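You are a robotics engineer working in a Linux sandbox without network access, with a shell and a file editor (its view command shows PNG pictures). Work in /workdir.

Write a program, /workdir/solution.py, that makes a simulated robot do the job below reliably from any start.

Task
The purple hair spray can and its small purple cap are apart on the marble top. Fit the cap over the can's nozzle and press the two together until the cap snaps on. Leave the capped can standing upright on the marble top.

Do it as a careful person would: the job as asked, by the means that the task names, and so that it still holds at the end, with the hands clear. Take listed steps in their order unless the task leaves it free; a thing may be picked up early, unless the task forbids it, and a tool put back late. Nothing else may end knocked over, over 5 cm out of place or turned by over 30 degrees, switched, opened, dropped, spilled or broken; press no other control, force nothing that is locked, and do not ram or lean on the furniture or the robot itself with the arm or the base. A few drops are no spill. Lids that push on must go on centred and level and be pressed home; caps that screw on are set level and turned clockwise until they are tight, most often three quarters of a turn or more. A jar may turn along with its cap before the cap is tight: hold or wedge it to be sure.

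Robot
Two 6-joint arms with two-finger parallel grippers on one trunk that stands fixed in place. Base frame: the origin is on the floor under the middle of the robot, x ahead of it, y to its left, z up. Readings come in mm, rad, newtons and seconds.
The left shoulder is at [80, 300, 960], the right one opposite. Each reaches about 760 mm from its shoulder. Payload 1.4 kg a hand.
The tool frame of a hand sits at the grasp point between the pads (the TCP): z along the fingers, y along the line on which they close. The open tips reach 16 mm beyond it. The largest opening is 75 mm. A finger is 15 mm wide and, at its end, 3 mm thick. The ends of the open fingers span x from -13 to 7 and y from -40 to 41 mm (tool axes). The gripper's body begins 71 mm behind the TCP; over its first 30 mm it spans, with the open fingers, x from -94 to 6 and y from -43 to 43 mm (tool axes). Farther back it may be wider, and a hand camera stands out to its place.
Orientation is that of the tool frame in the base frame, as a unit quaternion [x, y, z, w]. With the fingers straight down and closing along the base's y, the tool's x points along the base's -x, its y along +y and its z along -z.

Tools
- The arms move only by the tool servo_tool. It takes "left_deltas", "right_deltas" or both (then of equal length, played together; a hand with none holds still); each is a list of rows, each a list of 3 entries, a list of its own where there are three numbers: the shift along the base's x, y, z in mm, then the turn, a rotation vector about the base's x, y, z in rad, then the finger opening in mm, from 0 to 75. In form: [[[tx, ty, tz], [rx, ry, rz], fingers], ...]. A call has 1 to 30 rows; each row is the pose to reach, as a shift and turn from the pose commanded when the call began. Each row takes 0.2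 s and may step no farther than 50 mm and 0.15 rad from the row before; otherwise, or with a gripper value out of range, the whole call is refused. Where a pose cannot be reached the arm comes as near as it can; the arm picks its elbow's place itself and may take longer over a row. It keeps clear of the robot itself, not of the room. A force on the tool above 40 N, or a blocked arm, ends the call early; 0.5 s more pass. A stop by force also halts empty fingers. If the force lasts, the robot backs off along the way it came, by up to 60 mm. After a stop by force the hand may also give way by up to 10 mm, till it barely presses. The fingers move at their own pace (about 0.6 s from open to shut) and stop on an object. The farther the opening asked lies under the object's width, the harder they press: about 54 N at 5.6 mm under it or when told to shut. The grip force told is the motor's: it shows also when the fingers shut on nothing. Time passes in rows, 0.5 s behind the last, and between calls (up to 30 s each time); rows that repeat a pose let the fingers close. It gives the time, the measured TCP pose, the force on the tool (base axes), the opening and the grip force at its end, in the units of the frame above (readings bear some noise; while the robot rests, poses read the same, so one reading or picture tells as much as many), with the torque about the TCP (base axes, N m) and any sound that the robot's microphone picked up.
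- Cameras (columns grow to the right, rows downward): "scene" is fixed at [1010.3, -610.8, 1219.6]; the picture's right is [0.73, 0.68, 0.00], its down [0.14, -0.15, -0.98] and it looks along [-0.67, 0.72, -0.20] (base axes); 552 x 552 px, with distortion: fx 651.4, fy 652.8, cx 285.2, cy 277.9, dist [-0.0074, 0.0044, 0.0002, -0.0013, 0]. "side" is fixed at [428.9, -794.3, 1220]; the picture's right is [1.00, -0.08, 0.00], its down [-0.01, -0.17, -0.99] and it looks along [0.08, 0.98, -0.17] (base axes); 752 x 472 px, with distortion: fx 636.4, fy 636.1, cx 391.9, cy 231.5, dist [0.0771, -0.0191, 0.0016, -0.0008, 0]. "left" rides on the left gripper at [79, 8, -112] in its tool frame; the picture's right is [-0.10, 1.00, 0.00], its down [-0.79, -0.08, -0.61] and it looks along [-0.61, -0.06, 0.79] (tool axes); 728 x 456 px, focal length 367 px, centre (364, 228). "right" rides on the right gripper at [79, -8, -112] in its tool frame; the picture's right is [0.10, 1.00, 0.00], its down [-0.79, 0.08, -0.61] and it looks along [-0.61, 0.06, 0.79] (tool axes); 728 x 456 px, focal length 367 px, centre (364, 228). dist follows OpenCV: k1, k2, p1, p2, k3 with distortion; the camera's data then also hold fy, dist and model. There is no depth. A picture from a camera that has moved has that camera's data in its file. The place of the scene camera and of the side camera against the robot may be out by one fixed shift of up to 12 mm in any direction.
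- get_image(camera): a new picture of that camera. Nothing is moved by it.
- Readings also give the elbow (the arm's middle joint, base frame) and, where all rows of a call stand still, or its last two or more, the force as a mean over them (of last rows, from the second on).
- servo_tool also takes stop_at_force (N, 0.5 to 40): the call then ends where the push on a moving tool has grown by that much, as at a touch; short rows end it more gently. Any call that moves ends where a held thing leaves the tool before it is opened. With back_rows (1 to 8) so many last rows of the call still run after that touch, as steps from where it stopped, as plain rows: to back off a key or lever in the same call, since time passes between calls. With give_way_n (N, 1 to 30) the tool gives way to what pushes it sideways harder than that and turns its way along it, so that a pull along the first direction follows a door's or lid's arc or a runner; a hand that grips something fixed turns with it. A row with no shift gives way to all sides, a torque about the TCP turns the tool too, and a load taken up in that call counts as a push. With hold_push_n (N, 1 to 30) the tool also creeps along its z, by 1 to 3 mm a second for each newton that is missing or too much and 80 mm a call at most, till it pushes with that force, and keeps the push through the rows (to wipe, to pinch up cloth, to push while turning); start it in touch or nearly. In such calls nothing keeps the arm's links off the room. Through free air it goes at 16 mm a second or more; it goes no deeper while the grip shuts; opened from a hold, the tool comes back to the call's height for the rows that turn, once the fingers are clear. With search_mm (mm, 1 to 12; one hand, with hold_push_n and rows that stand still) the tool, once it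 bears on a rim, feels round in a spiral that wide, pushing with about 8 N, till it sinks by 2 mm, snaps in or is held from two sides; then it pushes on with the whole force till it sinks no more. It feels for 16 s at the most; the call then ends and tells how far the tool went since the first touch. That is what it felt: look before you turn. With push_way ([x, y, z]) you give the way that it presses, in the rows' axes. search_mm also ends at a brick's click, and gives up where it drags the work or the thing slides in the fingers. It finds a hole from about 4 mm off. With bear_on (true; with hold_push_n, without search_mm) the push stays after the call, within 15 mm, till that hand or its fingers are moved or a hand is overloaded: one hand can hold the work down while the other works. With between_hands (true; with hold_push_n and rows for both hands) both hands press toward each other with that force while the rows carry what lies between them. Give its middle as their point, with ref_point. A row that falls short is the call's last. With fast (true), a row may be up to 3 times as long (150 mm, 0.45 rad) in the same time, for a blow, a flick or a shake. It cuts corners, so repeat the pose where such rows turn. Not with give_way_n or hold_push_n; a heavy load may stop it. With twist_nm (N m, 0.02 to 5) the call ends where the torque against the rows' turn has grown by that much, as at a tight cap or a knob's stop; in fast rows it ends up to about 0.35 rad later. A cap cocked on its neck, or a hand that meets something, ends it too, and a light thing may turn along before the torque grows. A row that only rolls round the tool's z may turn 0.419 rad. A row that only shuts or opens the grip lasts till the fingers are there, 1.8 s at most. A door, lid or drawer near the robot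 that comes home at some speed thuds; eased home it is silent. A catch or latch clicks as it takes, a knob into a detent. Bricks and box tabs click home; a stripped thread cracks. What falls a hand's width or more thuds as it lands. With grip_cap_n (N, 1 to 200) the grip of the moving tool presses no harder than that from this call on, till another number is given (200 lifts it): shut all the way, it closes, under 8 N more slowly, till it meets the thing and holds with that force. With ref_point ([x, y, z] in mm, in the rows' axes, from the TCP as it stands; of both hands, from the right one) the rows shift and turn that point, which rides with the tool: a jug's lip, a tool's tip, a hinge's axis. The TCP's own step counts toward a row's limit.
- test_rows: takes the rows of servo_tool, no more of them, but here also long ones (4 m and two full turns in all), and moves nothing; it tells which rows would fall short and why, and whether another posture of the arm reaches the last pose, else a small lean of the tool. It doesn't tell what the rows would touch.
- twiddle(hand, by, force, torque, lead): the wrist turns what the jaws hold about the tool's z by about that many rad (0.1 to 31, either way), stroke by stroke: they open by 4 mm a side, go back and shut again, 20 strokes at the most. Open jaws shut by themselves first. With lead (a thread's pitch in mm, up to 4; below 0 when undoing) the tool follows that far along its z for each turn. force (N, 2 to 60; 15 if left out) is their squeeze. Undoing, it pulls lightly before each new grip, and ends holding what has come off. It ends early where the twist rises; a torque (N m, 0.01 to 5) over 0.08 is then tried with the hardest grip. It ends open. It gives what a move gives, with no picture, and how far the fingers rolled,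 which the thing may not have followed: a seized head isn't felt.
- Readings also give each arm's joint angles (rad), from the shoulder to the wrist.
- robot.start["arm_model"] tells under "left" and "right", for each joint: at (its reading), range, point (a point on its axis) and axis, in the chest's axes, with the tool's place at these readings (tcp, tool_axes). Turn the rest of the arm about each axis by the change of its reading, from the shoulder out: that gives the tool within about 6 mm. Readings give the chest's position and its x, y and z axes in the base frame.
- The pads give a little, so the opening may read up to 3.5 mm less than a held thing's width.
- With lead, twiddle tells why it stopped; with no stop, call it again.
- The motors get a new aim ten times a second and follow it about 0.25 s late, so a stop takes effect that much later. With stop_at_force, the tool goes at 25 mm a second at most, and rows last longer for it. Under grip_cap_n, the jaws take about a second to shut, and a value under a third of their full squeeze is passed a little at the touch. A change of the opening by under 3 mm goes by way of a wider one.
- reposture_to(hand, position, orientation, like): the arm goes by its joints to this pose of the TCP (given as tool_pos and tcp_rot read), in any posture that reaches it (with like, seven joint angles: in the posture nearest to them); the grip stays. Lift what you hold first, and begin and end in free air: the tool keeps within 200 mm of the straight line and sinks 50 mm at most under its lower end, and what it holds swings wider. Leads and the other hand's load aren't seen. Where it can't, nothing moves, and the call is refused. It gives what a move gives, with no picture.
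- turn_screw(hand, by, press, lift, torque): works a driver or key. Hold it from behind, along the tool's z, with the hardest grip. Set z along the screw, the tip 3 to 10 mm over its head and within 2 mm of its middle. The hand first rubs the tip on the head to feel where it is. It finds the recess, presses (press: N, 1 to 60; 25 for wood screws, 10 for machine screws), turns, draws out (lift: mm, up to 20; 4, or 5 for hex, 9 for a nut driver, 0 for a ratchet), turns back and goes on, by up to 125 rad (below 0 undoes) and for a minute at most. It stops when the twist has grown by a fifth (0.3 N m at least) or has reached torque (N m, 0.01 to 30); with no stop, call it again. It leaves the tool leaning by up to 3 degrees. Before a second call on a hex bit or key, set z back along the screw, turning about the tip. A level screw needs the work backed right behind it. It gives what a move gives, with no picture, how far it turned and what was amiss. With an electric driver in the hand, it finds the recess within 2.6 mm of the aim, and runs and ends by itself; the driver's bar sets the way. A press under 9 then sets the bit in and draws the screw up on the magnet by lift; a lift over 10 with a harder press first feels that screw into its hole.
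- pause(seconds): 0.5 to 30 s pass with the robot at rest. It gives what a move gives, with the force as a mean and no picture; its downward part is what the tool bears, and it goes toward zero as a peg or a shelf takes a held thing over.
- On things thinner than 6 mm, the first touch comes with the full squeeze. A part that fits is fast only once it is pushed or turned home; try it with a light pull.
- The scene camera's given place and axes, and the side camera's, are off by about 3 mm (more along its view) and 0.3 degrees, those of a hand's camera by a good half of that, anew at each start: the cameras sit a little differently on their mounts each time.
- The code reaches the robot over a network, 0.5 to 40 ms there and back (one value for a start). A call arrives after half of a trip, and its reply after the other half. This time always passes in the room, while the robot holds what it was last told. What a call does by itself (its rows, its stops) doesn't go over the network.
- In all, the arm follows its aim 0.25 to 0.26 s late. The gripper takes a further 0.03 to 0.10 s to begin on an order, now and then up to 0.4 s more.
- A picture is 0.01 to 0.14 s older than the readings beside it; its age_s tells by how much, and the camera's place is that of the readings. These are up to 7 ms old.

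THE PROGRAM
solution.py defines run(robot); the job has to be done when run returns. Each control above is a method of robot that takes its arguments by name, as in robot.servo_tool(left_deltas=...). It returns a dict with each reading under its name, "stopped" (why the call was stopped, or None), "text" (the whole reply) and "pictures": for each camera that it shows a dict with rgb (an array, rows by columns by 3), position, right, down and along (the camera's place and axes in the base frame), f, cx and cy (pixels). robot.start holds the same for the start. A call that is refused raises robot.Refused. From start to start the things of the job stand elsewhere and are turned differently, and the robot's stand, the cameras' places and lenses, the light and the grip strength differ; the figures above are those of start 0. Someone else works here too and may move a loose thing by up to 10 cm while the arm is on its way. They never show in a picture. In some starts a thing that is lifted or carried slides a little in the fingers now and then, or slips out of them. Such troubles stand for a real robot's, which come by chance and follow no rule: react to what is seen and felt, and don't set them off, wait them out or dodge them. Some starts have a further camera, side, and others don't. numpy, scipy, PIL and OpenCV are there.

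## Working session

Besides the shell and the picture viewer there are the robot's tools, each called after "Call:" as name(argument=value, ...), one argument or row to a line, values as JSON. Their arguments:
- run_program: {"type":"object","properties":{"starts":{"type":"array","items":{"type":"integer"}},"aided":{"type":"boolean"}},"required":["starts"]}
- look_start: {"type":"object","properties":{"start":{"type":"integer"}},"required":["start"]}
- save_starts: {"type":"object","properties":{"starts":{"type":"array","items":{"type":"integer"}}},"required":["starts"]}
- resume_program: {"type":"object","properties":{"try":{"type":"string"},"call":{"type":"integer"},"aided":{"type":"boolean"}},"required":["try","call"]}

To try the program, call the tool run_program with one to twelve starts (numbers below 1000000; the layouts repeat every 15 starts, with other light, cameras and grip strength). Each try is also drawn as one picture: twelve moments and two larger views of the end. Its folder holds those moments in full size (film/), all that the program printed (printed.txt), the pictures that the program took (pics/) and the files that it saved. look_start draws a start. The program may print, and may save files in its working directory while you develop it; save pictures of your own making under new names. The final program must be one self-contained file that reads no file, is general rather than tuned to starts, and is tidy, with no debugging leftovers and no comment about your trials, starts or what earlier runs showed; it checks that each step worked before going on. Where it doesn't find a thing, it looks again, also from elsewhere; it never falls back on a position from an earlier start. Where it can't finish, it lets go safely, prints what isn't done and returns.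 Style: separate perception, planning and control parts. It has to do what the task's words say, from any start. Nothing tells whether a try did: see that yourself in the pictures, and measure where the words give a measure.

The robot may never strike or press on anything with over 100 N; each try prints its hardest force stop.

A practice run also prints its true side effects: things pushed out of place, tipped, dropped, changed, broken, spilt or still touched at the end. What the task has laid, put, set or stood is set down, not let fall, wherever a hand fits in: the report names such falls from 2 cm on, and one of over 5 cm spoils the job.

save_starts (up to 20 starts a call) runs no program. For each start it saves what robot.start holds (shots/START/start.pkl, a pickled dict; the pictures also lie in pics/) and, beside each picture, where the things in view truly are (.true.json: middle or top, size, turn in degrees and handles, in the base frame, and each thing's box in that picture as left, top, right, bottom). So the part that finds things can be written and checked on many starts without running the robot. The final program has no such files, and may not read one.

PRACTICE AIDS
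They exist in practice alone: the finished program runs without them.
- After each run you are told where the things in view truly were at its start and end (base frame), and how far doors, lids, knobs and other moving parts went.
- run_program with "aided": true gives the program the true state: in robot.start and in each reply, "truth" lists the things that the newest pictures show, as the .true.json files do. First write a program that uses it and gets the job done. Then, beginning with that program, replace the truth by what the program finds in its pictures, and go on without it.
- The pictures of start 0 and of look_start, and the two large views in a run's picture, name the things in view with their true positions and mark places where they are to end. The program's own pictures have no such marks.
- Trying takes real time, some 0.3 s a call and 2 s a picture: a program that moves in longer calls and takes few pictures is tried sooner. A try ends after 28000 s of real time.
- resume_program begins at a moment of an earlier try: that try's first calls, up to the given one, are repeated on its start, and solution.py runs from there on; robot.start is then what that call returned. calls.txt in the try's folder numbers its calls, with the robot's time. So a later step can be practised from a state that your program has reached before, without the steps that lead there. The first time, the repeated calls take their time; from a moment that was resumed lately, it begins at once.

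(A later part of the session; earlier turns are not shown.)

View /workdir/view/m.png

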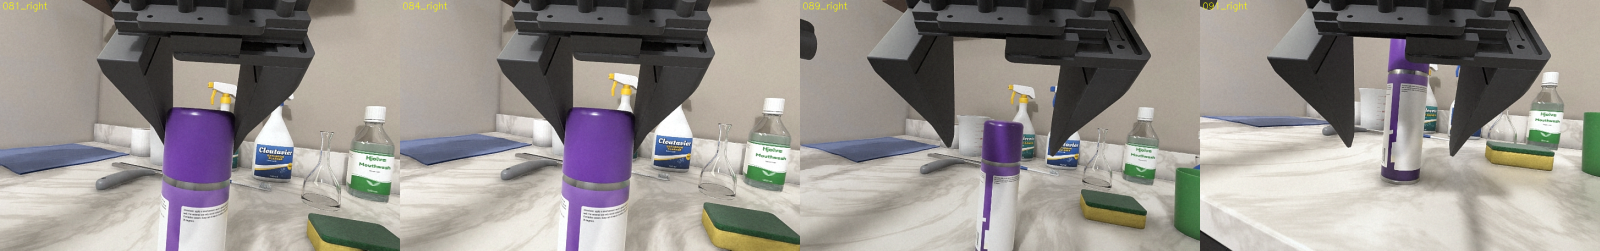

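```bash
cd /workdir && ls -la . src tools runs | head -100 && cat src/a_head.py src/b_perception.py
```

```text
.:
total 68
drwxr-xr-x 10 agent agent  4096 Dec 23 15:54 .
drwxr-xr-x 22 root  root   4096 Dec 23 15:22 ..
drwxr-xr-x  2 agent agent  4096 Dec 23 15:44 exp
drwxr-xr-x  2 agent agent  4096 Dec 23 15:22 pics
drwxr-xr-x 14 agent agent  4096 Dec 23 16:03 runs
drwxr-xr-x 22 agent agent  4096 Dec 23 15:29 shots
-rw-r--r--  1 agent agent 26664 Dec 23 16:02 solution.py
drwxr-xr-x  2 agent agent  4096 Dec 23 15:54 src
drwxr-xr-x  3 agent agent  4096 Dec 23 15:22 start0
drwxr-xr-x  2 agent agent  4096 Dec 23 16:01 tools
drwxr-xr-x  2 agent agent  4096 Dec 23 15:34 view

runs:
total 56
drwxr-xr-x 14 agent agent 4096 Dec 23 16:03 .
drwxr-xr-x 10 agent agent 4096 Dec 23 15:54 ..
drwxr-xr-x  4 agent agent 4096 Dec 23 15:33 002_start0
drwxr-xr-x  4 agent agent 4096 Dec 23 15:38 003_start1
drwxr-xr-x  4 agent agent 4096 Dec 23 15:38 003_start10
drwxr-xr-x  4 agent agent 4096 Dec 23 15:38 003_start12
drwxr-xr-x  4 agent agent 4096 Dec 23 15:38 003_start2
drwxr-xr-x  4 agent agent 4096 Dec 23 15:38 003_start4
drwxr-xr-x  4 agent agent 4096 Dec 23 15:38 003_start8
drwxr-xr-x  4 agent agent 4096 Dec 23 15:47 004_start10
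drwxr-xr-x  4 agent agent 4096 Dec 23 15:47 004_start2
drwxr-xr-x  4 agent agent 4096 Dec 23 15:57 005_start9
drwxr-xr-x  4 agent agent 4096 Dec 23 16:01 006_start9
drwxr-xr-x  4 agent agent 4096 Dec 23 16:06 007_start9

src:
total 52
drwxr-xr-x  2 agent agent  4096 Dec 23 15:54 .
drwxr-xr-x 10 agent agent  4096 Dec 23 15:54 ..
-rw-r--r--  1 agent agent  1407 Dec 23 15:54 a_head.py
-rw-r--r--  1 agent agent 13058 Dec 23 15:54 b_perception.py
-rw-r--r--  1 agent agent  2624 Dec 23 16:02 c_planning.py
-rw-r--r--  1 agent agent  4119 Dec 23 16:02 d_control.py
-rw-r--r--  1 agent agent  4155 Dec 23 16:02 e_test.py
-rw-r--r--  1 agent agent  1301 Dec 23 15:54 z_debug.py

tools:
total 68
drwxr-xr-x  2 agent agent 4096 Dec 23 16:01 .
drwxr-xr-x 10 agent agent 4096 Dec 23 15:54 ..
-rw-r--r--  1 agent agent  624 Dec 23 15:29 crop.py
-rw-r--r--  1 agent agent 1322 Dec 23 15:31 kin.py
-rw-r--r--  1 agent agent  820 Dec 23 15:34 mont.py
-rw-r--r--  1 agent agent 1277 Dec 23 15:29 summ.py
-rw-r--r--  1 agent agent 1145 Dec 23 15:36 t1.py
-rw-r--r--  1 agent agent 1515 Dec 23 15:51 t10.py
-rw-r--r--  1 agent agent  981 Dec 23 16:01 t11.py
-rw-r--r--  1 agent agent  427 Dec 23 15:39 t2.py
-rw-r--r--  1 agent agent  790 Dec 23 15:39 t3.py
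-rw-r--r--  1 agent agent  965 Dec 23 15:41 t4.py
-rw-r--r--  1 agent agent 2355 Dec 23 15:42 t5.py
-rw-r--r--  1 agent agent 1892 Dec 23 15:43 t6.py
-rw-r--r--  1 agent agent 1047 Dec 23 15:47 t7.py
-rw-r--r--  1 agent agent  908 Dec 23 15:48 t8.py
-rw-r--r--  1 agent agent 1268 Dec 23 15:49 t9.py
"""Put the purple cap on the hair spray can, press it home and leave the can standing.

The arms' readings are degrees off and their joints stick, so every approach is steered by the
hand's own camera: outlines of the cap and of the can's label are fitted to the purple edges, and
the same fits show how the hand truly leans. Lengths are in mm, angles in rad.
"""
from dataclasses import dataclass

import cv2
import numpy as np
from scipy.ndimage import map_coordinates
from scipy.optimize import least_squares
from scipy.spatial.transform import Rotation

UP = np.array([0.0, 0.0, 1.0])
TOP_Z = 860.0

CAN_RADIUS, CAN_HEIGHT = 22.5, 154.0
LABEL_LOW, LABEL_HIGH, BAND = 3.3, 117.2, 7.5
CAP_RIM, CAP_CROWN, CAP_HEIGHT, CAP_FILLET = 22.7, 22.3, 42.2, 5.0

OPEN, SHUT = 75.0, 0.0


class Setback(Exception):
    """A step did not work out; the scene has to be looked at anew."""


def unit(v):
    return v / np.linalg.norm(v, axis=-1, keepdims=True)


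def square_to(v, axis):
    """The part of v that is square to the unit vector axis."""
    return v - (v @ axis)[..., None] * axis


def turn(rotvec):
    return Rotation.from_rotvec(rotvec).as_matrix()


def turn_between(axes, goal):
    return Rotation.from_matrix(goal @ axes.T).as_rotvec()


def angle_between(a, b):
    return np.arccos(np.clip(a @ b, -1, 1))


def level_distance(a, b):
    return np.linalg.norm(a[..., :2] - b[..., :2], axis=-1)


# ---------------------------------------------------------------------------------------------
# Perception
# ---------------------------------------------------------------------------------------------

@dataclass
class Sighting:
    """The pose of the cap or the can: the middle of its foot and its axis."""
    foot: np.ndarray
    axis: np.ndarray
    quality: float = 0.0  # share of the outline in the picture that lies on an edge
    cover: float = 0.0  # the same, of the whole outline

    def at(self, height):
        return self.foot + height * self.axis


class View:
    """One picture with its camera and its maps of purple."""

    def __init__(self, picture):
        self.position = np.array(picture["position"], float)
        self.axes = np.array([picture["right"], picture["down"], picture["along"]], float)
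        self.focal = np.array([picture["f"], picture.get("fy", picture["f"])], float)
        self.centre = np.array([picture["cx"], picture["cy"]], float)
        self.dist = np.array(picture.get("dist", np.zeros(5)), float)
        rgb = cv2.GaussianBlur(np.asarray(picture["rgb"], np.float32), (0, 0), 0.7)
        self.size = np.array(rgb.shape[1::-1])
        peak = rgb.max(-1)
        pale = rgb[(peak >= np.percentile(peak[peak < 250], 60)) & (peak < 250)]
        white = np.median(pale / pale.mean(-1, keepdims=True), axis=0)
        self.rgb = rgb / white ** 0.7
        red, green, blue = np.moveaxis(self.rgb, -1, 0)
        self.tint = (red + blue) / 2 - green
        self.purple = (np.minimum(red, blue) - green > 2.5 + 0.05 * peak) & (blue > 0.9 * red)

    def swing(self, rotation, pivot):
        """Correct the camera's pose by a rotation about a point."""
        self.position = pivot + rotation @ (self.position - pivot)
        self.axes = self.axes @ rotation.T

    def project(self, points):
        local = (points - self.position) @ self.axes.T
        depth = np.maximum(local[..., 2], 1.0)
        x, y = local[..., 0] / depth, local[..., 1] / depth
        k1, k2, p1, p2, k3 = self.dist
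        r2 = np.minimum(x * x + y * y, 2.0)
        gain = 1 + r2 * (k1 + r2 * (k2 + r2 * k3))
        u = x * gain + 2 * p1 * x * y + p2 * (r2 + 2 * x * x)
        v = y * gain + p1 * (r2 + 2 * y * y) + 2 * p2 * x * y
        return np.stack([u, v], -1) * self.focal + self.centre

    def rays(self, pixels):
        flat = ((pixels - self.centre) / self.focal).reshape(-1, 1, 2)
        flat = cv2.undistortPoints(flat, np.eye(3), self.dist).reshape(-1, 2)
        return unit(np.c_[flat, np.ones(len(flat))] @ self.axes)

    def shows(self, pixels, margin=0):
        return np.all((pixels >= margin) & (pixels <= self.size - 1 - margin), axis=-1)

    def sample(self, image, pixels):
        index = np.clip(np.rint(pixels), 0, self.size - 1).astype(int)
        return image[index[..., 1], index[..., 0]]

    def facing(self, foot, axis):
        """Rows: from a thing toward the camera, sideways, and along the thing's axis."""
        front = unit(square_to(self.position - foot, axis))
        return np.stack([front, np.cross(axis, front), np.broadcast_to(axis, front.shape)], -2)


def ring(radius, height, angles):
    return np.c_[radius * np.cos(angles), radius * np.sin(angles), np.full(len(angles), height)]


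def probe(sideways, heights, purple, depth=None):
    """Points on a thing's near wall (or at a depth) that should, or should not, show purple."""
    return np.array([(np.sqrt(max(CAN_RADIUS ** 2 - y * y, 0)) if depth is None else depth, y, z)
                     for y in sideways for z in heights]), purple


ROUND = np.linspace(0, 2 * np.pi, 96, endpoint=False)
ACROSS = (-18, -9, 0, 9, 18)


class Cap:
    """The cap: all purple, a cylinder whose closed end has a rounded edge."""
    name = "cap"
    anchor = CAP_HEIGHT / 2
    probes = [probe(ACROSS, (4, 12), True), probe(ACROSS, (20, 28), True), probe(ACROSS, (35,), True),
              probe((-19, 19), (6, 15, 24, 33), True),
              probe((-27,), (5, 15, 25, 35), False), probe((27,), (5, 15, 25, 35), False),
              probe(ACROSS, (-5,), False), probe((-12, 0, 12), (48,), False, depth=-16)]
    hull = np.vstack([ring(CAP_RIM, 0.0, ROUND)] + [
        ring(CAP_CROWN - CAP_FILLET * (1 - np.cos(a)), CAP_HEIGHT - CAP_FILLET * (1 - np.sin(a)), ROUND)
        for a in np.linspace(0, np.pi / 2, 6)])

    @classmethod
    def outline(cls, view, thing):
        """Points of the silhouette, each with a direction along it and one out of it."""
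        points = thing.foot + cls.hull @ view.facing(thing.foot, thing.axis)
        pixels = view.project(points)
        loop = cv2.convexHull(pixels.astype(np.float32), returnPoints=False)[:, 0]
        loop = np.r_[loop, loop[0]]
        length = np.r_[0, np.cumsum(np.linalg.norm(np.diff(pixels[loop], axis=0), axis=1))]
        marks = np.linspace(0, length[-1], 120, endpoint=False)
        points = np.stack([np.interp(marks, length, points[loop, i]) for i in range(3)], -1)
        return points, np.roll(points, -1, 0) - np.roll(points, 1, 0), points - thing.at(cls.anchor)


class Can:
    """The can, known by the two purple bands that run all round the ends of its label."""
    name = "can"
    anchor = LABEL_HIGH - BAND / 2
    probes = [probe(ACROSS, (anchor,), True), probe((-19, 19), (anchor,), True),
              probe((-17, -13, 13, 17), (LABEL_LOW + 4,), True),
              probe(ACROSS, (LABEL_HIGH + 4, LABEL_HIGH + 12), False), probe(ACROSS, (-3, -10), False),
              probe((-27,), (8, 40, 70, 100, anchor), False), probe((27,), (8, 40, 70, 100, anchor), False)]

    @staticmethod
    def outline(view, thing):
        """Points on the bands' outer edges, each with a direction along and one out of them."""
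        frame = view.facing(thing.foot, thing.axis)
        limb = np.arccos(min(CAN_RADIUS / ((view.position - thing.foot) @ frame[0]), 0.9))
        arc = np.arcsin(np.linspace(-0.94, 0.94, 30) * np.sin(limb))
        sides = np.array([-limb, limb])
        points, along, outward = [], [], []
        for height, sign in ((LABEL_LOW, -1), (LABEL_HIGH, 1)):
            points.append(ring(CAN_RADIUS, height, arc))
            along.append(ring(1.0, 0.0, arc + np.pi / 2))
            outward.append(np.tile(sign * UP, (len(arc), 1)))
            for depth in np.linspace(1.5, BAND - 1, 8):
                points.append(ring(CAN_RADIUS, height - sign * depth, sides))
                along.append(np.tile(UP, (2, 1)))
                outward.append(ring(1.0, 0.0, sides))
        return thing.foot + np.vstack(points) @ frame, np.vstack(along) @ frame, np.vstack(outward) @ frame


def find_edges(view, pixels, normals, reach):
    """How far along each normal the purple ends, and whether it does so within reach."""
    steps = np.arange(-reach - 3, reach + 3.01, 0.5)
    lines = pixels[:, None] + steps[:, None] * normals[:, None]
    tint = map_coordinates(view.tint, [lines[..., 1], lines[..., 0]], order=1, mode="nearest")
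    purple = view.sample(view.purple, lines)
    fall, ends = np.zeros_like(tint), np.zeros_like(purple)
    fall[:, 2:-2] = tint[:, :-4] - tint[:, 4:]
    ends[:, 6:-6] = (purple[:, :-12] | purple[:, 3:-9]) & ~purple[:, 12:]
    score = np.where(ends, fall, 0) * (1 - 0.4 * (steps / reach) ** 2).clip(0)
    rows, best = np.arange(len(pixels))[:, None], score.argmax(1)[:, None]
    window = (best + np.arange(-4, 5)).clip(0, len(steps) - 1)
    weights = (fall[rows, window] - 0.5 * fall[rows, best]).clip(0)
    offsets = (weights * steps[window]).sum(1) / (weights.sum(1) + 1e-9)
    return offsets, (score.max(1) > 3) & view.shows(pixels + offsets[:, None] * normals, 3)


def refine(view, shape, guess, tilt_doubt, reaches=(12, 10, 7, 5, 4, 3, 3)):
    """Fit a shape's outline to the purple edges near a guess."""
    thing = guess
    prior = np.array([1 / 60, 1 / 60, 1 / 60, 1 / tilt_doubt, 1 / tilt_doubt]) ** 2
    for reach in reaches:
        points, along, outward = shape.outline(view, thing)
        pixels = view.project(points)
        tangents = view.project(points + 0.01 * along) - pixels
        normals = unit(tangents[:, ::-1] * [1, -1] + 1e-12)

        def outward_pace(motion):
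            return ((view.project(points + 1e-3 * motion) - pixels) * normals).sum(1) / 1e-3

        normals *= np.sign(outward_pace(outward))[:, None]
        offsets, found = find_edges(view, pixels, normals, reach)
        if found.sum() < 10:
            return Sighting(thing.foot, thing.axis)
        pivot, hinges = thing.at(shape.anchor), view.facing(thing.foot, thing.axis)[:2]
        motions = list(np.eye(3)) + [np.cross(hinge, points - pivot) for hinge in hinges]
        jacobian = np.stack([outward_pace(motion) for motion in motions], 1)
        pull = np.r_[guess.at(shape.anchor) - pivot, hinges @ np.cross(thing.axis, guess.axis)]
        step = np.zeros(5)
        for _ in range(5):
            weights = found / ((reach / 4) ** 2 + (offsets - jacobian @ step) ** 2)
            step = np.linalg.solve(jacobian.T @ (weights[:, None] * jacobian) + np.diag(prior),
                                   jacobian.T @ (weights * offsets) + prior * pull)
        axis = turn(step[3:] @ hinges) @ thing.axis
        thing = Sighting(pivot + step[:3] - shape.anchor * axis, axis)
    good = found & (np.abs(offsets - jacobian @ step) < 1.2)
    thing.quality, thing.cover = good.sum() / max(view.shows(pixels, 3).sum(), good.sum(), 1), good.mean()
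    return thing


def likeness(view, shape, feet, axis):
    """How well the purple in the picture matches the shape standing at each of the feet."""
    frames, score = view.facing(feet, axis), np.ones(len(feet))
    for points, purple in shape.probes:
        pixels = view.project(feet[:, None] + points @ frames)
        hits = np.where(view.shows(pixels), view.sample(view.purple, pixels) == purple, 0.85)
        score *= 0.15 + 0.85 * hits.mean(1)
    return score


def search(view, shape, allowed, tilt_doubt, axis=UP):
    """The best sighting of a shape among the places of its foot that are allowed, or None."""
    pixels = np.argwhere(view.purple)[:, ::-1].astype(float)
    if len(pixels) < 12:
        return None
    rays = view.rays(np.random.default_rng(0).permutation(pixels)[:2500])
    behind = CAN_RADIUS * unit(square_to(rays, axis)) - shape.anchor * axis
    feet = (view.position + np.geomspace(70, 3200, 130)[:, None, None] * rays + behind).reshape(-1, 3)
    feet = feet[allowed(feet)]
    scores = likeness(view, shape, feet, axis)
    best, best_merit = None, 0.3
    for _ in range(8):
        if not len(feet) or scores.max() < 0.25:
            break
        foot = feet[scores.argmax()]
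        others = np.linalg.norm(feet - foot, axis=1) > 0.05 * np.linalg.norm(foot - view.position)
        feet, scores = feet[others], scores[others]
        thing = refine(view, shape, Sighting(foot, axis), tilt_doubt)
        merit = thing.quality * likeness(view, shape, thing.foot[None], thing.axis)[0] ** 0.5
        if (merit > best_merit and thing.quality > 0.55 and thing.cover > 0.25 and allowed(thing.foot)
                and angle_between(thing.axis, axis) < 0.08 + 2 * tilt_doubt):
            best, best_merit = thing, merit
    return best


def on_top(view, tilt_doubt, near=None, within=np.inf, avoid=None):
    """A test for feet that may stand on the marble top, as far as this view can tell."""
    def allowed(feet):
        slack = 30 + 1.7 * tilt_doubt * np.linalg.norm(feet - view.position, axis=-1)
        fits = (np.abs(feet[..., 2] - TOP_Z) < slack) & (feet[..., 0] > 250) & (feet[..., 0] < 1000)
        if near is not None:
            fits &= level_distance(feet, near) < within
        if avoid is not None:
            fits &= level_distance(feet, avoid) > 35
        return fits
    return allowed


def fit_skew(glimpses, skew, doubt):
    """The turn from a hand's read axes to its true ones, from glimpses of one upright thing.

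    A glimpse holds the read position and axes of the tool, the thing's anchor and axis in the tool's
    frame and the doubt of that axis. The true turn makes the thing plumb and puts it in one place.
    """
    newest = glimpses[-1]

    def misfit(x):
        rotation, terms = skew @ turn(x[:3]), [x[:3] / doubt]
        for position, axes, anchor, axis, axis_doubt in glimpses:
            drift = np.linalg.norm(position - newest[0])
            sight = axes @ rotation @ anchor
            error = position + sight - x[3:]
            ahead = unit(square_to(axes[:, 2], UP))
            frame = np.array([ahead, np.cross(UP, ahead), UP])
            spread = np.array([2.5, 1.0, 2.0]) * (0.5 + 0.004 * np.linalg.norm(sight) + 0.006 * drift)
            terms += [frame @ error / spread,
                      frame[:2] @ axes @ rotation @ axis / (np.array([2.5, 1.0]) * axis_doubt + 4e-5 * drift)]
        return np.concatenate(terms)

    start = np.r_[np.zeros(3), newest[0] + newest[1] @ skew @ newest[2]]
    return skew @ turn(least_squares(misfit, start, loss="soft_l1", x_scale=[0.01] * 3 + [1] * 3).x[:3])
```

```bash
cd /workdir && cat src/c_planning.py src/d_control.py src/e_test.py src/z_debug.py
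```

```text
# ---------------------------------------------------------------------------------------------
# Planning
# ---------------------------------------------------------------------------------------------

PITCH = np.radians(48)  # of the fingers from straight down; any more and the camera nears the top
GRIP_HEIGHT = {Cap: 26.0, Can: 85.0}
STIFFNESS = np.array([80, 80, 80, 10, 10, 10]) * 1e3  # of the joints, N mm / rad
HOVER = CAN_HEIGHT + 9


def tool_axes(ahead, pitch):
    """The tool's axes with the fingers closing level and leaning from straight down toward ahead."""
    along = np.sin(pitch) * ahead - np.cos(pitch) * UP
    closing = np.cross(UP, ahead)
    return np.c_[np.cross(closing, along), closing, along]


class Arm:
    """Where an arm gets to when it reaches straight out from its base."""

    def __init__(self, model, chest):
        self.joints = np.flatnonzero(np.any(model["axis"], axis=1))
        self.points = np.array(model["point"])[self.joints] + chest
        self.hinges = unit(np.array(model["axis"])[self.joints])
        self.rest = np.array(model["at"])[self.joints]
        self.tcp = model["tcp"] + chest
        self.tcp_axes = Rotation.from_matrix(np.transpose(model["tool_axes"])).as_matrix()
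        base, shoulder, elbow, wrist = self.points[:4]
        self.base = base * [1, 1, 0]
        self.shoulder = np.array([level_distance(shoulder, base), shoulder[2]])
        self.span = np.linalg.norm(elbow - shoulder) + np.linalg.norm(wrist - elbow)
        self.wrist = self.tcp_axes.T @ (wrist - self.tcp)

    def pose(self, angles):
        """The tool's position and axes at these joint angles, and its Jacobian."""
        rotation, offset, hinges = np.eye(3), np.zeros(3), []
        for point, axis, angle in zip(self.points, self.hinges, angles - self.rest):
            hinges.append((offset + rotation @ point, rotation @ axis))
            step = turn(axis * angle)
            offset, rotation = offset + rotation @ (point - step @ point), rotation @ step
        position = offset + rotation @ self.tcp
        jacobian = np.array([np.r_[np.cross(axis, position - point), axis] for point, axis in hinges]).T
        return position, rotation @ self.tcp_axes, jacobian

    def ahead(self, place):
        return unit(square_to(place - self.base, UP))

    def reach(self, height, axes):
        """The farthest the tool gets from the base, with these axes for a reach along x."""
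        wrist = axes @ self.wrist
        rise = height + wrist[2] - self.shoulder[1]
        return self.shoulder[0] + np.sqrt(max((self.span - 8) ** 2 - rise ** 2, 0)) - wrist[0]


# ---------------------------------------------------------------------------------------------
# Control
# ---------------------------------------------------------------------------------------------

class Rig:
    """The robot and its latest readings."""

    def __init__(self, robot):
        self.robot, self.readings = robot, robot.start
        self.fixed_cameras = [name for name in ("scene", "side") if name in robot.start["pictures"]]

    def servo(self, **arguments):
        self.readings = self.robot.servo_tool(**arguments)
        return self.readings

    def view(self, camera):
        return View(self.robot.get_image(camera=camera)["pictures"][camera])


class Hand:
    """One arm, with what its camera has shown of the error in its read orientation."""

    def __init__(self, rig, side):
        self.rig, self.side, self.grip = rig, side, OPEN
        self.arm = Arm(rig.readings["arm_model"][side], np.array(rig.readings["chest position"]))
        self.skew, self.doubt = np.eye(3), 0.08
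        self.track, self.track_skew = [], self.skew

    @property
    def position(self):
        return np.array(self.rig.readings[self.side + "_tool_pos"], float)

    @property
    def read_axes(self):
        return Rotation.from_quat(self.rig.readings[self.side + "_tcp_rot"]).as_matrix()

    @property
    def axes(self):
        return self.read_axes @ self.skew

    @property
    def angles(self):
        return np.array(self.rig.readings[self.side + "_joint angles"])[self.arm.joints]

    @property
    def opening(self):
        return self.rig.readings[self.side + "_opening"]

    def to_tool(self, thing):
        return Sighting(self.axes.T @ (thing.foot - self.position), self.axes.T @ thing.axis, thing.quality, thing.cover)

    def to_base(self, thing):
        return Sighting(self.position + self.axes @ thing.foot, self.axes @ thing.axis, thing.quality, thing.cover)

    def look(self):
        view = self.rig.view(self.side)
        view.swing(self.axes @ self.read_axes.T, self.position)
        return view

    def start_track(self):
        self.track, self.track_skew, self.track_doubt = [], self.skew, self.doubt

    def learn(self, view, shape, thing):
        """Take in a sighting of an upright thing; the view and the sighting come out corrected."""
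        local, before = self.to_tool(thing), self.axes
        axis_doubt = 0.007 if thing.cover > 0.65 else 0.015
        self.track.append((self.position, self.read_axes, local.at(shape.anchor), local.axis, axis_doubt))
        self.skew = fit_skew(self.track, self.track_skew, self.track_doubt)
        if thing.cover > 0.65:
            self.doubt = 0.03
        view.swing(self.axes @ before.T, self.position)
        return self.to_base(local)

    def rows(self, shift, spin, pace):
        count = int(np.ceil(max(1, np.linalg.norm(shift) / pace, np.linalg.norm(spin) / 0.09)))
        share = np.arange(1, count + 1) / count
        share = (share + (1 - np.cos(np.pi * share)) / 2) / 2
        return [[(s * shift).tolist(), (s * spin).tolist(), self.grip] for s in share]

    def play(self, rows, **options):
        return self.rig.servo(**{self.side + "_deltas": rows}, **options)

    def shift(self, shift, spin=np.zeros(3), pace=30.0):
        pace = max(pace, np.linalg.norm(shift) / 29)
        stopped = self.play(self.rows(shift, spin, pace))["stopped"]
        if stopped:
            raise Setback(f"the {self.side} arm was stopped: {stopped}")

    def move_to(self, position, axes, tolerance=15.0, pace=30.0, tries=5):
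        """Move, then correct by the readings until the sticky joints are near enough."""
        gain = 1.0
        for _ in range(tries):
            shift, spin = position - self.position, turn_between(self.axes, axes)
            if np.linalg.norm(shift * [1, 1, 0.5]) < tolerance and np.linalg.norm(spin) < 0.012 * tolerance and gain < 1:
                return
            self.shift(gain * shift, gain * spin, pace)
            gain = 0.75

        self.grip = opening
        self.play([[[0, 0, 0], [0, 0, 0], opening]] * 3)


def sight(hand, shape, expected, within=130, avoid=None):
    view = hand.look()
    thing = search(view, shape, on_top(view, hand.doubt, expected, within, avoid), hand.doubt)
    if thing is None:
        raise Setback("lost " + shape.name)
    thing = hand.learn(view, shape, thing)
    note(hand.side, shape.name, thing, 'skew', np.degrees(Rotation.from_matrix(hand.skew).as_rotvec()), 'tcp', hand.position)
    return thing


def run(robot):
    rig = Rig(robot)
    truth = {t['name']: np.array(t['centre']) for t in robot.start['truth']}
    cap, can = truth['lid'], truth['hair spray can']
    cap[2] = can[2] = TOP_Z
    left, hand = Hand(rig, 'left'), Hand(rig, 'right')
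    for h in (left, hand):
        h.shift(np.array([-70., 0, 90]))
    ahead = hand.arm.ahead(cap)
    hand.move_to(hand.arm.base + 260 * ahead + 1060 * UP, tool_axes(ahead, PITCH))
    hand.start_track()
    for back, lift, tol in ((170, 90, 15), (100, 50, 15), (45, 22, 4), (0, 0, 1.5)):
        ahead = hand.arm.ahead(cap)
        hand.move_to(cap + (GRIP_HEIGHT[Cap] + lift) * UP - (back - 2) * ahead, tool_axes(ahead, PITCH), tol)
        thing = sight(hand, Cap, cap)
        cap = thing.at(Cap.anchor) - Cap.anchor * UP
    hand.move_to(cap + GRIP_HEIGHT[Cap] * UP + 2 * ahead, tool_axes(ahead, PITCH), 1.5)
    guess = hand.to_tool(Sighting(cap, UP))
    hand.set_grip(SHUT)
    note('opening', hand.opening, rig.readings['right_grasp_force'])
    hand.shift(30 * UP, pace=15)
    held = hand.to_tool(refine(hand.look(), Cap, hand.to_base(guess), 0.1))
    note('held', guess, held)
    hand.move_to(hand.position * [1, 1, 0] - 100 * ahead + (cap[2] + 215) * UP, hand.axes)
    can[2] = cap[2]

    def pose(back, height):
        ahead = hand.arm.ahead(can)
        axes = tool_axes(ahead, PITCH)
        axes = turn(np.cross(axes @ held.axis, UP)) @ axes
        return can + height * UP - back * ahead - axes @ held.foot, axes

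    hand.start_track()
    for back, height, tol in ((150, 205, 15), (80, 175, 5), (40, HOVER, 2)):
        hand.move_to(*pose(back, height), tol)
        thing = sight(hand, Can, can)
        can = thing.at(Can.anchor) - Can.anchor * UP
    for height in (HOVER, 148, 138, 130):
        hand.move_to(*pose(0, height), 1.0, pace=8)
        view = hand.look()
        seen = refine(view, Cap, hand.to_base(held), 0.1)
        held = hand.to_tool(seen)
        thing = refine(view, Can, Sighting(can, UP), 0.01)
        note(height, 'held', held, 'can', thing, 'rel', view.facing(can, UP) @ (seen.foot - thing.foot), 'dead', view.facing(can, UP) @ (seen.foot - can), 'F', rig.readings['right_force'])
        if thing.cover > 0.35:
            can = thing.at(Can.anchor) - Can.anchor * UP
    hand.move_to(*pose(0, 124), 1.5, pace=4, tries=2)
    goal_p, goal_R = pose(0, 123)
    aim = hand.angles
    force = 0
    for k, dF in enumerate([2] * 15 + [-5] * 6):
        force += dF
        _, _, J = hand.arm.pose(hand.angles)
        err = np.r_[(goal_p - hand.position) * [1, 1, 0], turn_between(hand.axes, goal_R)]
        new = aim + J.T @ np.r_[-dF * UP, 0, 0, 0] / STIFFNESS + 0.7 * np.linalg.solve(J, err)
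        pa, Ra, _ = hand.arm.pose(aim); pb, Rb, _ = hand.arm.pose(new); aim = new
        r = hand.play(hand.rows(pb - pa, turn_between(Ra, Rb), 8))
        view = hand.look()
        seen = refine(view, Cap, hand.to_base(held), 0.1)
        thing = refine(view, Can, Sighting(can, UP), 0.1)
        held = hand.to_tool(seen)
        fr = view.facing(can, UP)
        note(force, 'foot', fr @ (seen.foot - can), 'rel', view.facing(thing.foot, thing.axis) @ (seen.foot - thing.foot), 'tilts', np.degrees(fr[:2] @ seen.axis), np.degrees(fr[:2] @ thing.axis), 'held', held.foot, 'F', fr @ r['right_force'], 'rot', np.degrees(fr @ turn_between(goal_R, hand.axes)), [r[k] for k in r if k not in robot.start and 'allow' not in k])
        if r['stopped']:
            break
    rig.view('scene')
    hand.shift(15 * UP, pace=5)
    hand.look()
    hand.shift(-13 * UP, pace=5)
    hand.set_grip(OPEN)
    hand.shift(-100 * hand.arm.ahead(can) + 20 * UP, pace=15)
    hand.look()
    hand.shift(-100 * UP, pace=15)
    hand.look()


# ---- practice only ----
import pickle as _pickle, traceback as _tb
np.set_printoptions(precision=1, suppress=True, linewidth=250)
_log, _calls = [], []
def _fmt(a):
    if isinstance(a, Sighting): return '<%s %s q%.2f c%.2f>' % (a.foot, np.degrees(a.axis[:2]) if abs(a.axis[2]) > .9 else np.degrees(a.axis), a.quality, a.cover)
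    if isinstance(a, float): return '%.2f' % a
    return str(a)
def note(*a): _log.append('[%d] ' % len(_calls) + ' '.join(_fmt(x) for x in a))
class _Spy:
    def __init__(s, r): s._r = r; s.start = r.start; s.Refused = r.Refused
    def __getattr__(s, n):
        f = getattr(s._r, n)
        def call(**k):
            rep = f(**k)
            _calls.append((n, k, {a: b for a, b in rep.items() if a != 'pictures'}))
            extra = [l for l in rep.get('text', '').split('\n') if l and not l.startswith(('time', 'left_', 'right_', 'chest', 'taken', 'right joints', 'left joints'))]
            if rep.get('stopped') or extra: note('  !', n, rep.get('stopped'), extra)
            return rep
        return call
_run = run
def run(robot):
    try: _run(_Spy(robot))
    except Exception: note(_tb.format_exc()); print(_tb.format_exc()[-600:])
    finally:
        open('log.txt', 'w').write('\n'.join(_log) + '\n'); _pickle.dump(_calls, open('calls.pkl', 'wb'))
```

```bash
cd /workdir && cat runs/007_start9/log.txt | head -60; ls runs/007_start9 runs/007_start9/pics | head -80; cat tools/mont.py; cat shots/0/pics/*scene.true.json | head -80; ls shots/0 shots/0/pics
```

```text
[5] right cap <[501.6  82.6 862.4] [-0. -0.] q1.00 c1.00> skew [ 1.4  0.4 -1.6] tcp [367.4 -28.2 974.6]
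[7] right cap <[502.1  79.9 863.6] [ 0.1 -0.1] q1.00 c1.00> skew [ 2.1  0.3 -1.4] tcp [428.1  15.8 940.1]
[9] right cap <[501.   81.  863.6] [0.3 0.4] q1.00 c1.00> skew [ 1.6  0.  -1.7] tcp [471.   53.5 914.5]
[15] right cap <[500.4  85.5 863.2] [-0.  -0.2] q0.88 c0.88> skew [ 0.2  0.1 -3.1] tcp [501.5  81.5 884. ]
[18] opening 46.20 57.10
[20] held <[21.   0.  16.4] [-42.6  -0.1 -38.3] q0.00 c0.00> <[21.1  0.4 15.2] [-42.4  -0.2 -38.5] q0.78 c0.78>
[23] right can <[ 472.9 -128.6  864.6] [-0.2 -0.2] q0.76 c0.38> skew [ 0.4  0.2 -3.2] tcp [ 337.  -184.4 1110. ]
[26] right can <[ 473.3 -126.8  863.3] [-0.  -0.1] q0.83 c0.41> skew [ 0.1  0.3 -3.5] tcp [ 400.3 -159.9 1059.7]
[31] right can <[ 475.4 -127.4  862.7] [ 0.1 -0.1] q0.83 c0.41> skew [ 0.4  0.3 -3.2] tcp [ 440.4 -141.  1051.6]
[37] 163.00 held <[21.3  0.1 15.2] [-42.6   0.6 -38.4] q0.85 c0.85> can <[ 475.5 -127.6  862.7] [0. 0.] q0.00 c0.00> rel [ -1.2  -0.3 163.6] dead [ -1.2  -0.3 163.6] F [1.3, 0.8, -0.2]
[41] 148 held <[21.7  0.1 15.4] [-43.    0.2 -37.9] q0.75 c0.75> can <[ 476.7 -130.   863.1] [ 0.1 -0.1] q0.83 c0.41> rel [ -0.3  -2.4 146.9] dead [ -0.3   0.4 147.2] F [-3.1, 0.1, -3.2]
[44] 138 held <[21.3  0.5 15.3] [-42.7  -0.4 -38.2] q0.82 c0.82> can <[ 476.5 -130.   863. ] [-0.   0.1] q0.87 c0.43> rel [ -0.8  -0.8 138.8] dead [ -0.6  -1.1 138.7] F [4.0, 1.0, 0.6]
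[50] 130 held <[21.6  0.1 15.2] [-43.   -0.5 -37.9] q0.84 c0.84> can <[ 475.8 -129.   862.6] [-0.1  0.2] q0.87 c0.43> rel [  0.7   1.3 129.4] dead [  0.9   0.3 129. ] F [-2.1, -1.7, -2.3]
[54] 2 foot [ -1.1  -0.2 121.8] rel [ -0.6  -0.3 122.4] tilts [-0.2 -0. ] [ 0.  -0.3] held [21.4  0.5 15.6] F [1.7 1.  1.9] rot [0.2 0.  0. ] []
[56] 4 foot [ -0.5  -0.2 121.4] rel [ -0.4  -0.2 122.5] tilts [-0.1 -0.1] [-0.2 -0.3] held [21.5  0.4 15.5] F [-2.3  0.9  5.7] rot [ 0.  -0.1  0.1] []
[58] 6 foot [ -0.3  -0.4 120.2] rel [ -0.7  -0.3 121.8] tilts [0.2 0.1] [-0.1 -0.3] held [21.4  0.7 15.5] F [0.8 0.4 6. ] rot [ 0.1  0.1 -0.1] []
[60] 8 foot [  1.    0.7 119.8] rel [ -0.3  -0.2 122. ] tilts [ 0.1 -0.1] [-0.2 -0.3] held [21.5  0.5 15.4] F [-3.1 -0.2  6.8] rot [ 0.2 -0.2 -0.1] []
[62] 10 foot [  1.4   0.  118.8] rel [ -0.1  -0.3 121.7] tilts [-0.7 -0.3] [-0.2 -0.4] held [21.9  0.5 15.5] F [-0.4  1.4  7.9] rot [ 0.1 -0.4  0.1] []
[63]   ! servo_tool None ['heard: snap']
[64] 12 foot [  2.4   1.2 117.6] rel [ -0.3  -0.2 121.2] tilts [-0.7 -0.1] [-0.5 -0.5] held [21.4  0.4 15.3] F [-3.   0.5 12.2] rot [ 0.1 -0.6  0. ] ['snap']
[66] 14 foot [  1.7  -0.4 116.3] rel [ -0.6  -0.2 121.2] tilts [-1.2 -0.1] [-0.9 -0.4] held [21.3  0.9 15.7] F [-1.4  1.7 16. ] rot [ 0.2 -0.5  0.1] []
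[68] 16 foot [  2.4  -0.7 115.6] rel [ -0.4  -0.2 121.1] tilts [-1.9 -0. ] [-0.9 -0.3] held [21.9  0.7 15.4] F [ 0.5  1.5 15.4] rot [ 0.1 -0.6  0. ] []
[70] 18 foot [  2.8  -0.7 114.6] rel [ -1.3  -0.6 114.6] tilts [-1.8  0. ] [ 0.7 -2.5] held [21.4  0.6 15.4] F [-0.7  0.3 17.4] rot [ 0.2 -0.5  0. ] []
[71]   ! servo_tool stopped in row 2 (right hand): the arm was blocked; the commanded pose is now the measured one ['stops so far: 1', 'stopped in row 2 (right hand): the arm was blocked; the commanded pose is now the measured one']
[72] 20 foot [ -5.4   0.5 121. ] rel [ -1.   -0.3 121.2] tilts [ 0.5 -0.2] [ 0.6 -0.4] held [21.2  0.6 15.2] F [-0.7  0.9  1.6] rot [ 0.2  1.6 -0.2] [1, 'the arm was blocked; the commanded pose is now the measured one']
[74]   ! servo_tool None ['stops so far: 1']
[76]   ! servo_tool None ['stops so far: 1']
[77]   ! servo_tool None ['stops so far: 1']
[78]   ! servo_tool None ['stops so far: 1']
[80]   ! servo_tool None ['stops so far: 1']
runs/007_start9:
calls.pkl
calls.txt
film
film.png
log.txt
pics
printed.txt
solution.py

runs/007_start9/pics:
000_left.json
000_left.png
000_right.json
000_right.png
000_scene.json
000_scene.png
000_side.json
000_side.png
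006_right.json
006_right.png
008_right.json
008_right.png
010_right.json
010_right.png
017_right.json
017_right.png
023_right.json
023_right.png
027_right.json
027_right.png
030_right.json
030_right.png
036_right.json
036_right.png
042_right.json
042_right.png
047_right.json
047_right.png
050_right.json
050_right.png
057_right.json
057_right.png
061_right.json
061_right.png
064_right.json
064_right.png
066_right.json
066_right.png
068_right.json
068_right.png
070_right.json
070_right.png
072_right.json
072_right.png
075_right.json
075_right.png
077_right.json
077_right.png
079_right.json
079_right.png
081_right.json
081_right.png
082_scene.json
082_scene.png
084_right.json
084_right.png
089_right.json
089_right.png
091_right.json
091_right.png
import sys, cv2, numpy as np
def mont(ims,cols,out,scale=1):
    ims=[cv2.resize(i,None,fx=scale,fy=scale,interpolation=cv2.INTER_AREA if scale<1 else cv2.INTER_CUBIC) for i in ims]
    H=max(i.shape[0] for i in ims);W=max(i.shape[1] for i in ims)
    rows=(len(ims)+cols-1)//cols
    g=np.zeros((rows*H,cols*W,3),np.uint8)
    for k,i in enumerate(ims): g[k//cols*H:k//cols*H+i.shape[0],k%cols*W:k%cols*W+i.shape[1]]=i
    cv2.imwrite(out,g)
if __name__=='__main__':
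    cols=int(sys.argv[1]); sc=float(sys.argv[2]); ims=[]
    for f in sys.argv[3:]:
        im=cv2.imread(f)
        if 'left' in f.split('/')[-1] or 'right' in f.split('/')[-1]: im=np.ascontiguousarray(im[::-1,::-1])
        cv2.putText(im,f.split('/')[-1][:-4],(4,16),0,0.55,(0,255,255),1); ims.append(im)
    mont(ims,cols,'/workdir/view/m.png',sc)
{"time_s": 0.0, "things": [{"name": "hair spray can", "centre": [594.0, -154.0, 937.0], "size": [48.0, 48.0, 154.0], "yaw": -88.0, "tilt": 0, "foot_top_z": [860.0, 1014.0], "box": [271, 347, 318, 503]}, {"name": "lid", "centre": [650.0, 180.0, 881.0], "size": [48.0, 48.0, 43.0], "yaw": -90.0, "tilt": 0, "foot_top_z": [860.0, 903.0], "box": [474, 375, 512, 418]}, {"name": "top right drawer", "centre": [726.0, -465.0, 693.0], "handles": [[476.0, -465.0, 715.0]], "moves": "slides", "axis": [-1.0, 0.0, 0.0], "now": 0.0, "shut_open": [0.0, 420.0]}, {"name": "plastic cup", "centre": [840.0, -300.0, 910.0], "size": [74.0, 72.0, 100.0], "yaw": -90.0, "tilt": 0, "foot_top_z": [860.0, 960.0], "box": [375, 544, 484, 566]}, {"name": "sponge", "centre": [820.0, -170.0, 876.0], "corners": [[859.0, -208.0, 863.0], [840.0, -120.0, 863.0], [781.0, -132.0, 863.0], [800.0, -220.0, 889.0]], "top_z": 892.0, "box": [457, 526, 548, 566]}]}shots/0:
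pics
start.pkl

shots/0/pics:
000_left.json
000_left.png
000_left.true.json
000_right.json
000_right.png
000_right.true.json
000_scene.json
000_scene.png
000_scene.true.json
000_side.json
000_side.png
000_side.true.json
```

View /workdir/start0/pics/000_scene.png

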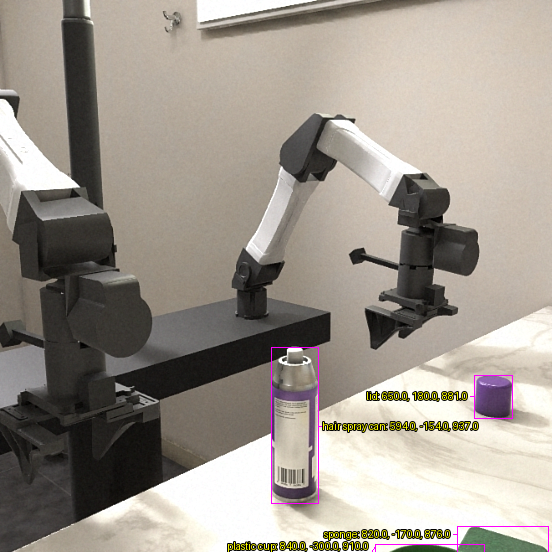

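```bash
cd /workdir && ls runs/003_start12/ runs/003_start12/pics | head -70; python3 tools/mont.py 3 0.6 runs/007_start9/pics/00[068]_right.png runs/007_start9/pics/0{10,17,23,27,30,36,42,47,57}_right.png; cat runs/003_start12/solution.py | tail -60
```

```text
runs/003_start12/:
calls.txt
film
film.png
pics
printed.txt
shot_000_left_cap.pkl
shot_001_left_cap.pkl
shot_002_left_cap.pkl
shot_003_left_cap.pkl
shot_004_left_cap.pkl
shot_005_right_can.pkl
shot_006_right_can.pkl
shot_007_right_can.pkl
shot_008_right_can.pkl
shot_009_right_can.pkl
shot_010_right_can.pkl
shot_011_scene_end.pkl
solution.py

runs/003_start12/pics:
000_left.json
000_left.png
000_right.json
000_right.png
000_scene.json
000_scene.png
000_side.json
000_side.png
003_left.json
003_left.png
006_left.json
006_left.png
008_left.json
008_left.png
010_left.json
010_left.png
012_left.json
012_left.png
015_right.json
015_right.png
017_right.json
017_right.png
019_right.json
019_right.png
021_right.json
021_right.png
024_right.json
024_right.png
026_right.json
026_right.png
027_scene.json
027_scene.png
import numpy as np, pickle, json
from scipy.spatial.transform import Rotation as Rot
np.set_printoptions(precision=2,suppress=True,linewidth=200)
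BASE={'left':np.array([60.,300.]),'right':np.array([60.,-300.])}
def tool_R(yaw,pitch):
    c,s=np.cos(pitch),np.sin(pitch)
    return Rot.from_euler('z',yaw).as_matrix()@np.array([[-c,0,s],[0,1,0],[-s,0,-c]])
def bearing(h,p): return np.arctan2(p[1]-BASE[h][1],p[0]-BASE[h][0])
class Rig:
    def __init__(s,robot):
        s.r=robot; s.last=robot.start; s.grip={'left':75,'right':75}; s.log=[]; s.n=0
        s.truth={t['name']:t for t in robot.start.get('truth',[])}
    def take(s,rep):
        if 'left_tool_pos' in rep: s.last=rep
        for t in rep.get('truth',[]) or []: s.truth[t['name']]=t
        return rep
    def pose(s,h): return np.array(s.last[h+'_tool_pos'],float),Rot.from_quat(s.last[h+'_tcp_rot']).as_matrix()
    def delta(s,h,dp,dr=(0,0,0),grip=None,step=30,rstep=0.1,hold=0,**kw):
        dp=np.array(dp,float); dr=np.array(dr,float)
        if grip is not None: s.grip[h]=grip
        n=int(max(1,np.ceil(np.linalg.norm(dp)/step),np.ceil(np.linalg.norm(dr)/rstep)))
        rows=[[(dp*k/n).tolist(),(dr*k/n).tolist(),s.grip[h]] for k in list(range(1,n+1))+[n]*hold]
        rep=s.take(s.r.servo_tool(**{h+'_deltas':rows},**kw))
        return rep
    def goto(s,h,p,R,n=1,**kw):
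        for i in range(n):
            p0,R0=s.pose(h)
            rep=s.delta(h,p-p0,Rot.from_matrix(R@R0.T).as_rotvec(),**kw)
            p1,R1=s.pose(h)
            print(h,'t',rep['time'],'goto',p,'err',p1-p,'rot',np.degrees(Rot.from_matrix(R1@R.T).as_rotvec()),'F',rep[h+'_force'],'T',rep[h+'_wrist_torque'],'stop',rep['stopped'],'pics',list(rep.get('pictures',{})))
        return rep
    def shot(s,cam,tag=''):
        rep=s.r.get_image(camera=cam); s.take(rep)
        pic=rep['pictures'][cam]
        d=dict(cam=cam,tag=tag,pic=pic,truth=dict(s.truth),read={k:v for k,v in s.last.items() if k not in('pictures','text','truth','arm_model')})
        pickle.dump(d,open('shot_%03d_%s_%s.pkl'%(s.n,cam,tag),'wb')); s.n+=1
        return rep
def run(robot):
    g=Rig(robot)
    cap=np.array(g.truth['lid']['centre']); can=np.array(g.truth['hair spray can']['centre'])
    g.take(robot.servo_tool(left_deltas=[[[-20*k,0,40*k],[0,0,0],75] for k in (1,2,3)],right_deltas=[[[-30*k,0,40*k],[0,0,0],75] for k in (1,2,3)]))
    def at(h,tgt,pitch,back,z,tag):
        b=bearing(h,tgt); R=tool_R(b,np.radians(pitch))
        g.goto(h,np.array([tgt[0]-back*np.cos(b),tgt[1]-back*np.sin(b),z]),R,n=1)
        g.shot(h,tag)
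    at('left',cap,45,200,1020,'cap')
    at('left',cap,45,120,950,'cap')
    at('left',cap,45,50,925,'cap')
    at('left',cap,30,120,980,'cap')
    at('left',cap,45,220,1050,'cap')
    at('right',can,45,230,1000,'can')
    at('right',can,40,150,940,'can')
    at('right',can,55,120,930,'can')
    at('right',can,55,70,935,'can')
    at('right',can,50,120,1060,'can')
    at('right',can,50,50,1055,'can')
    g.shot('scene','end')
```

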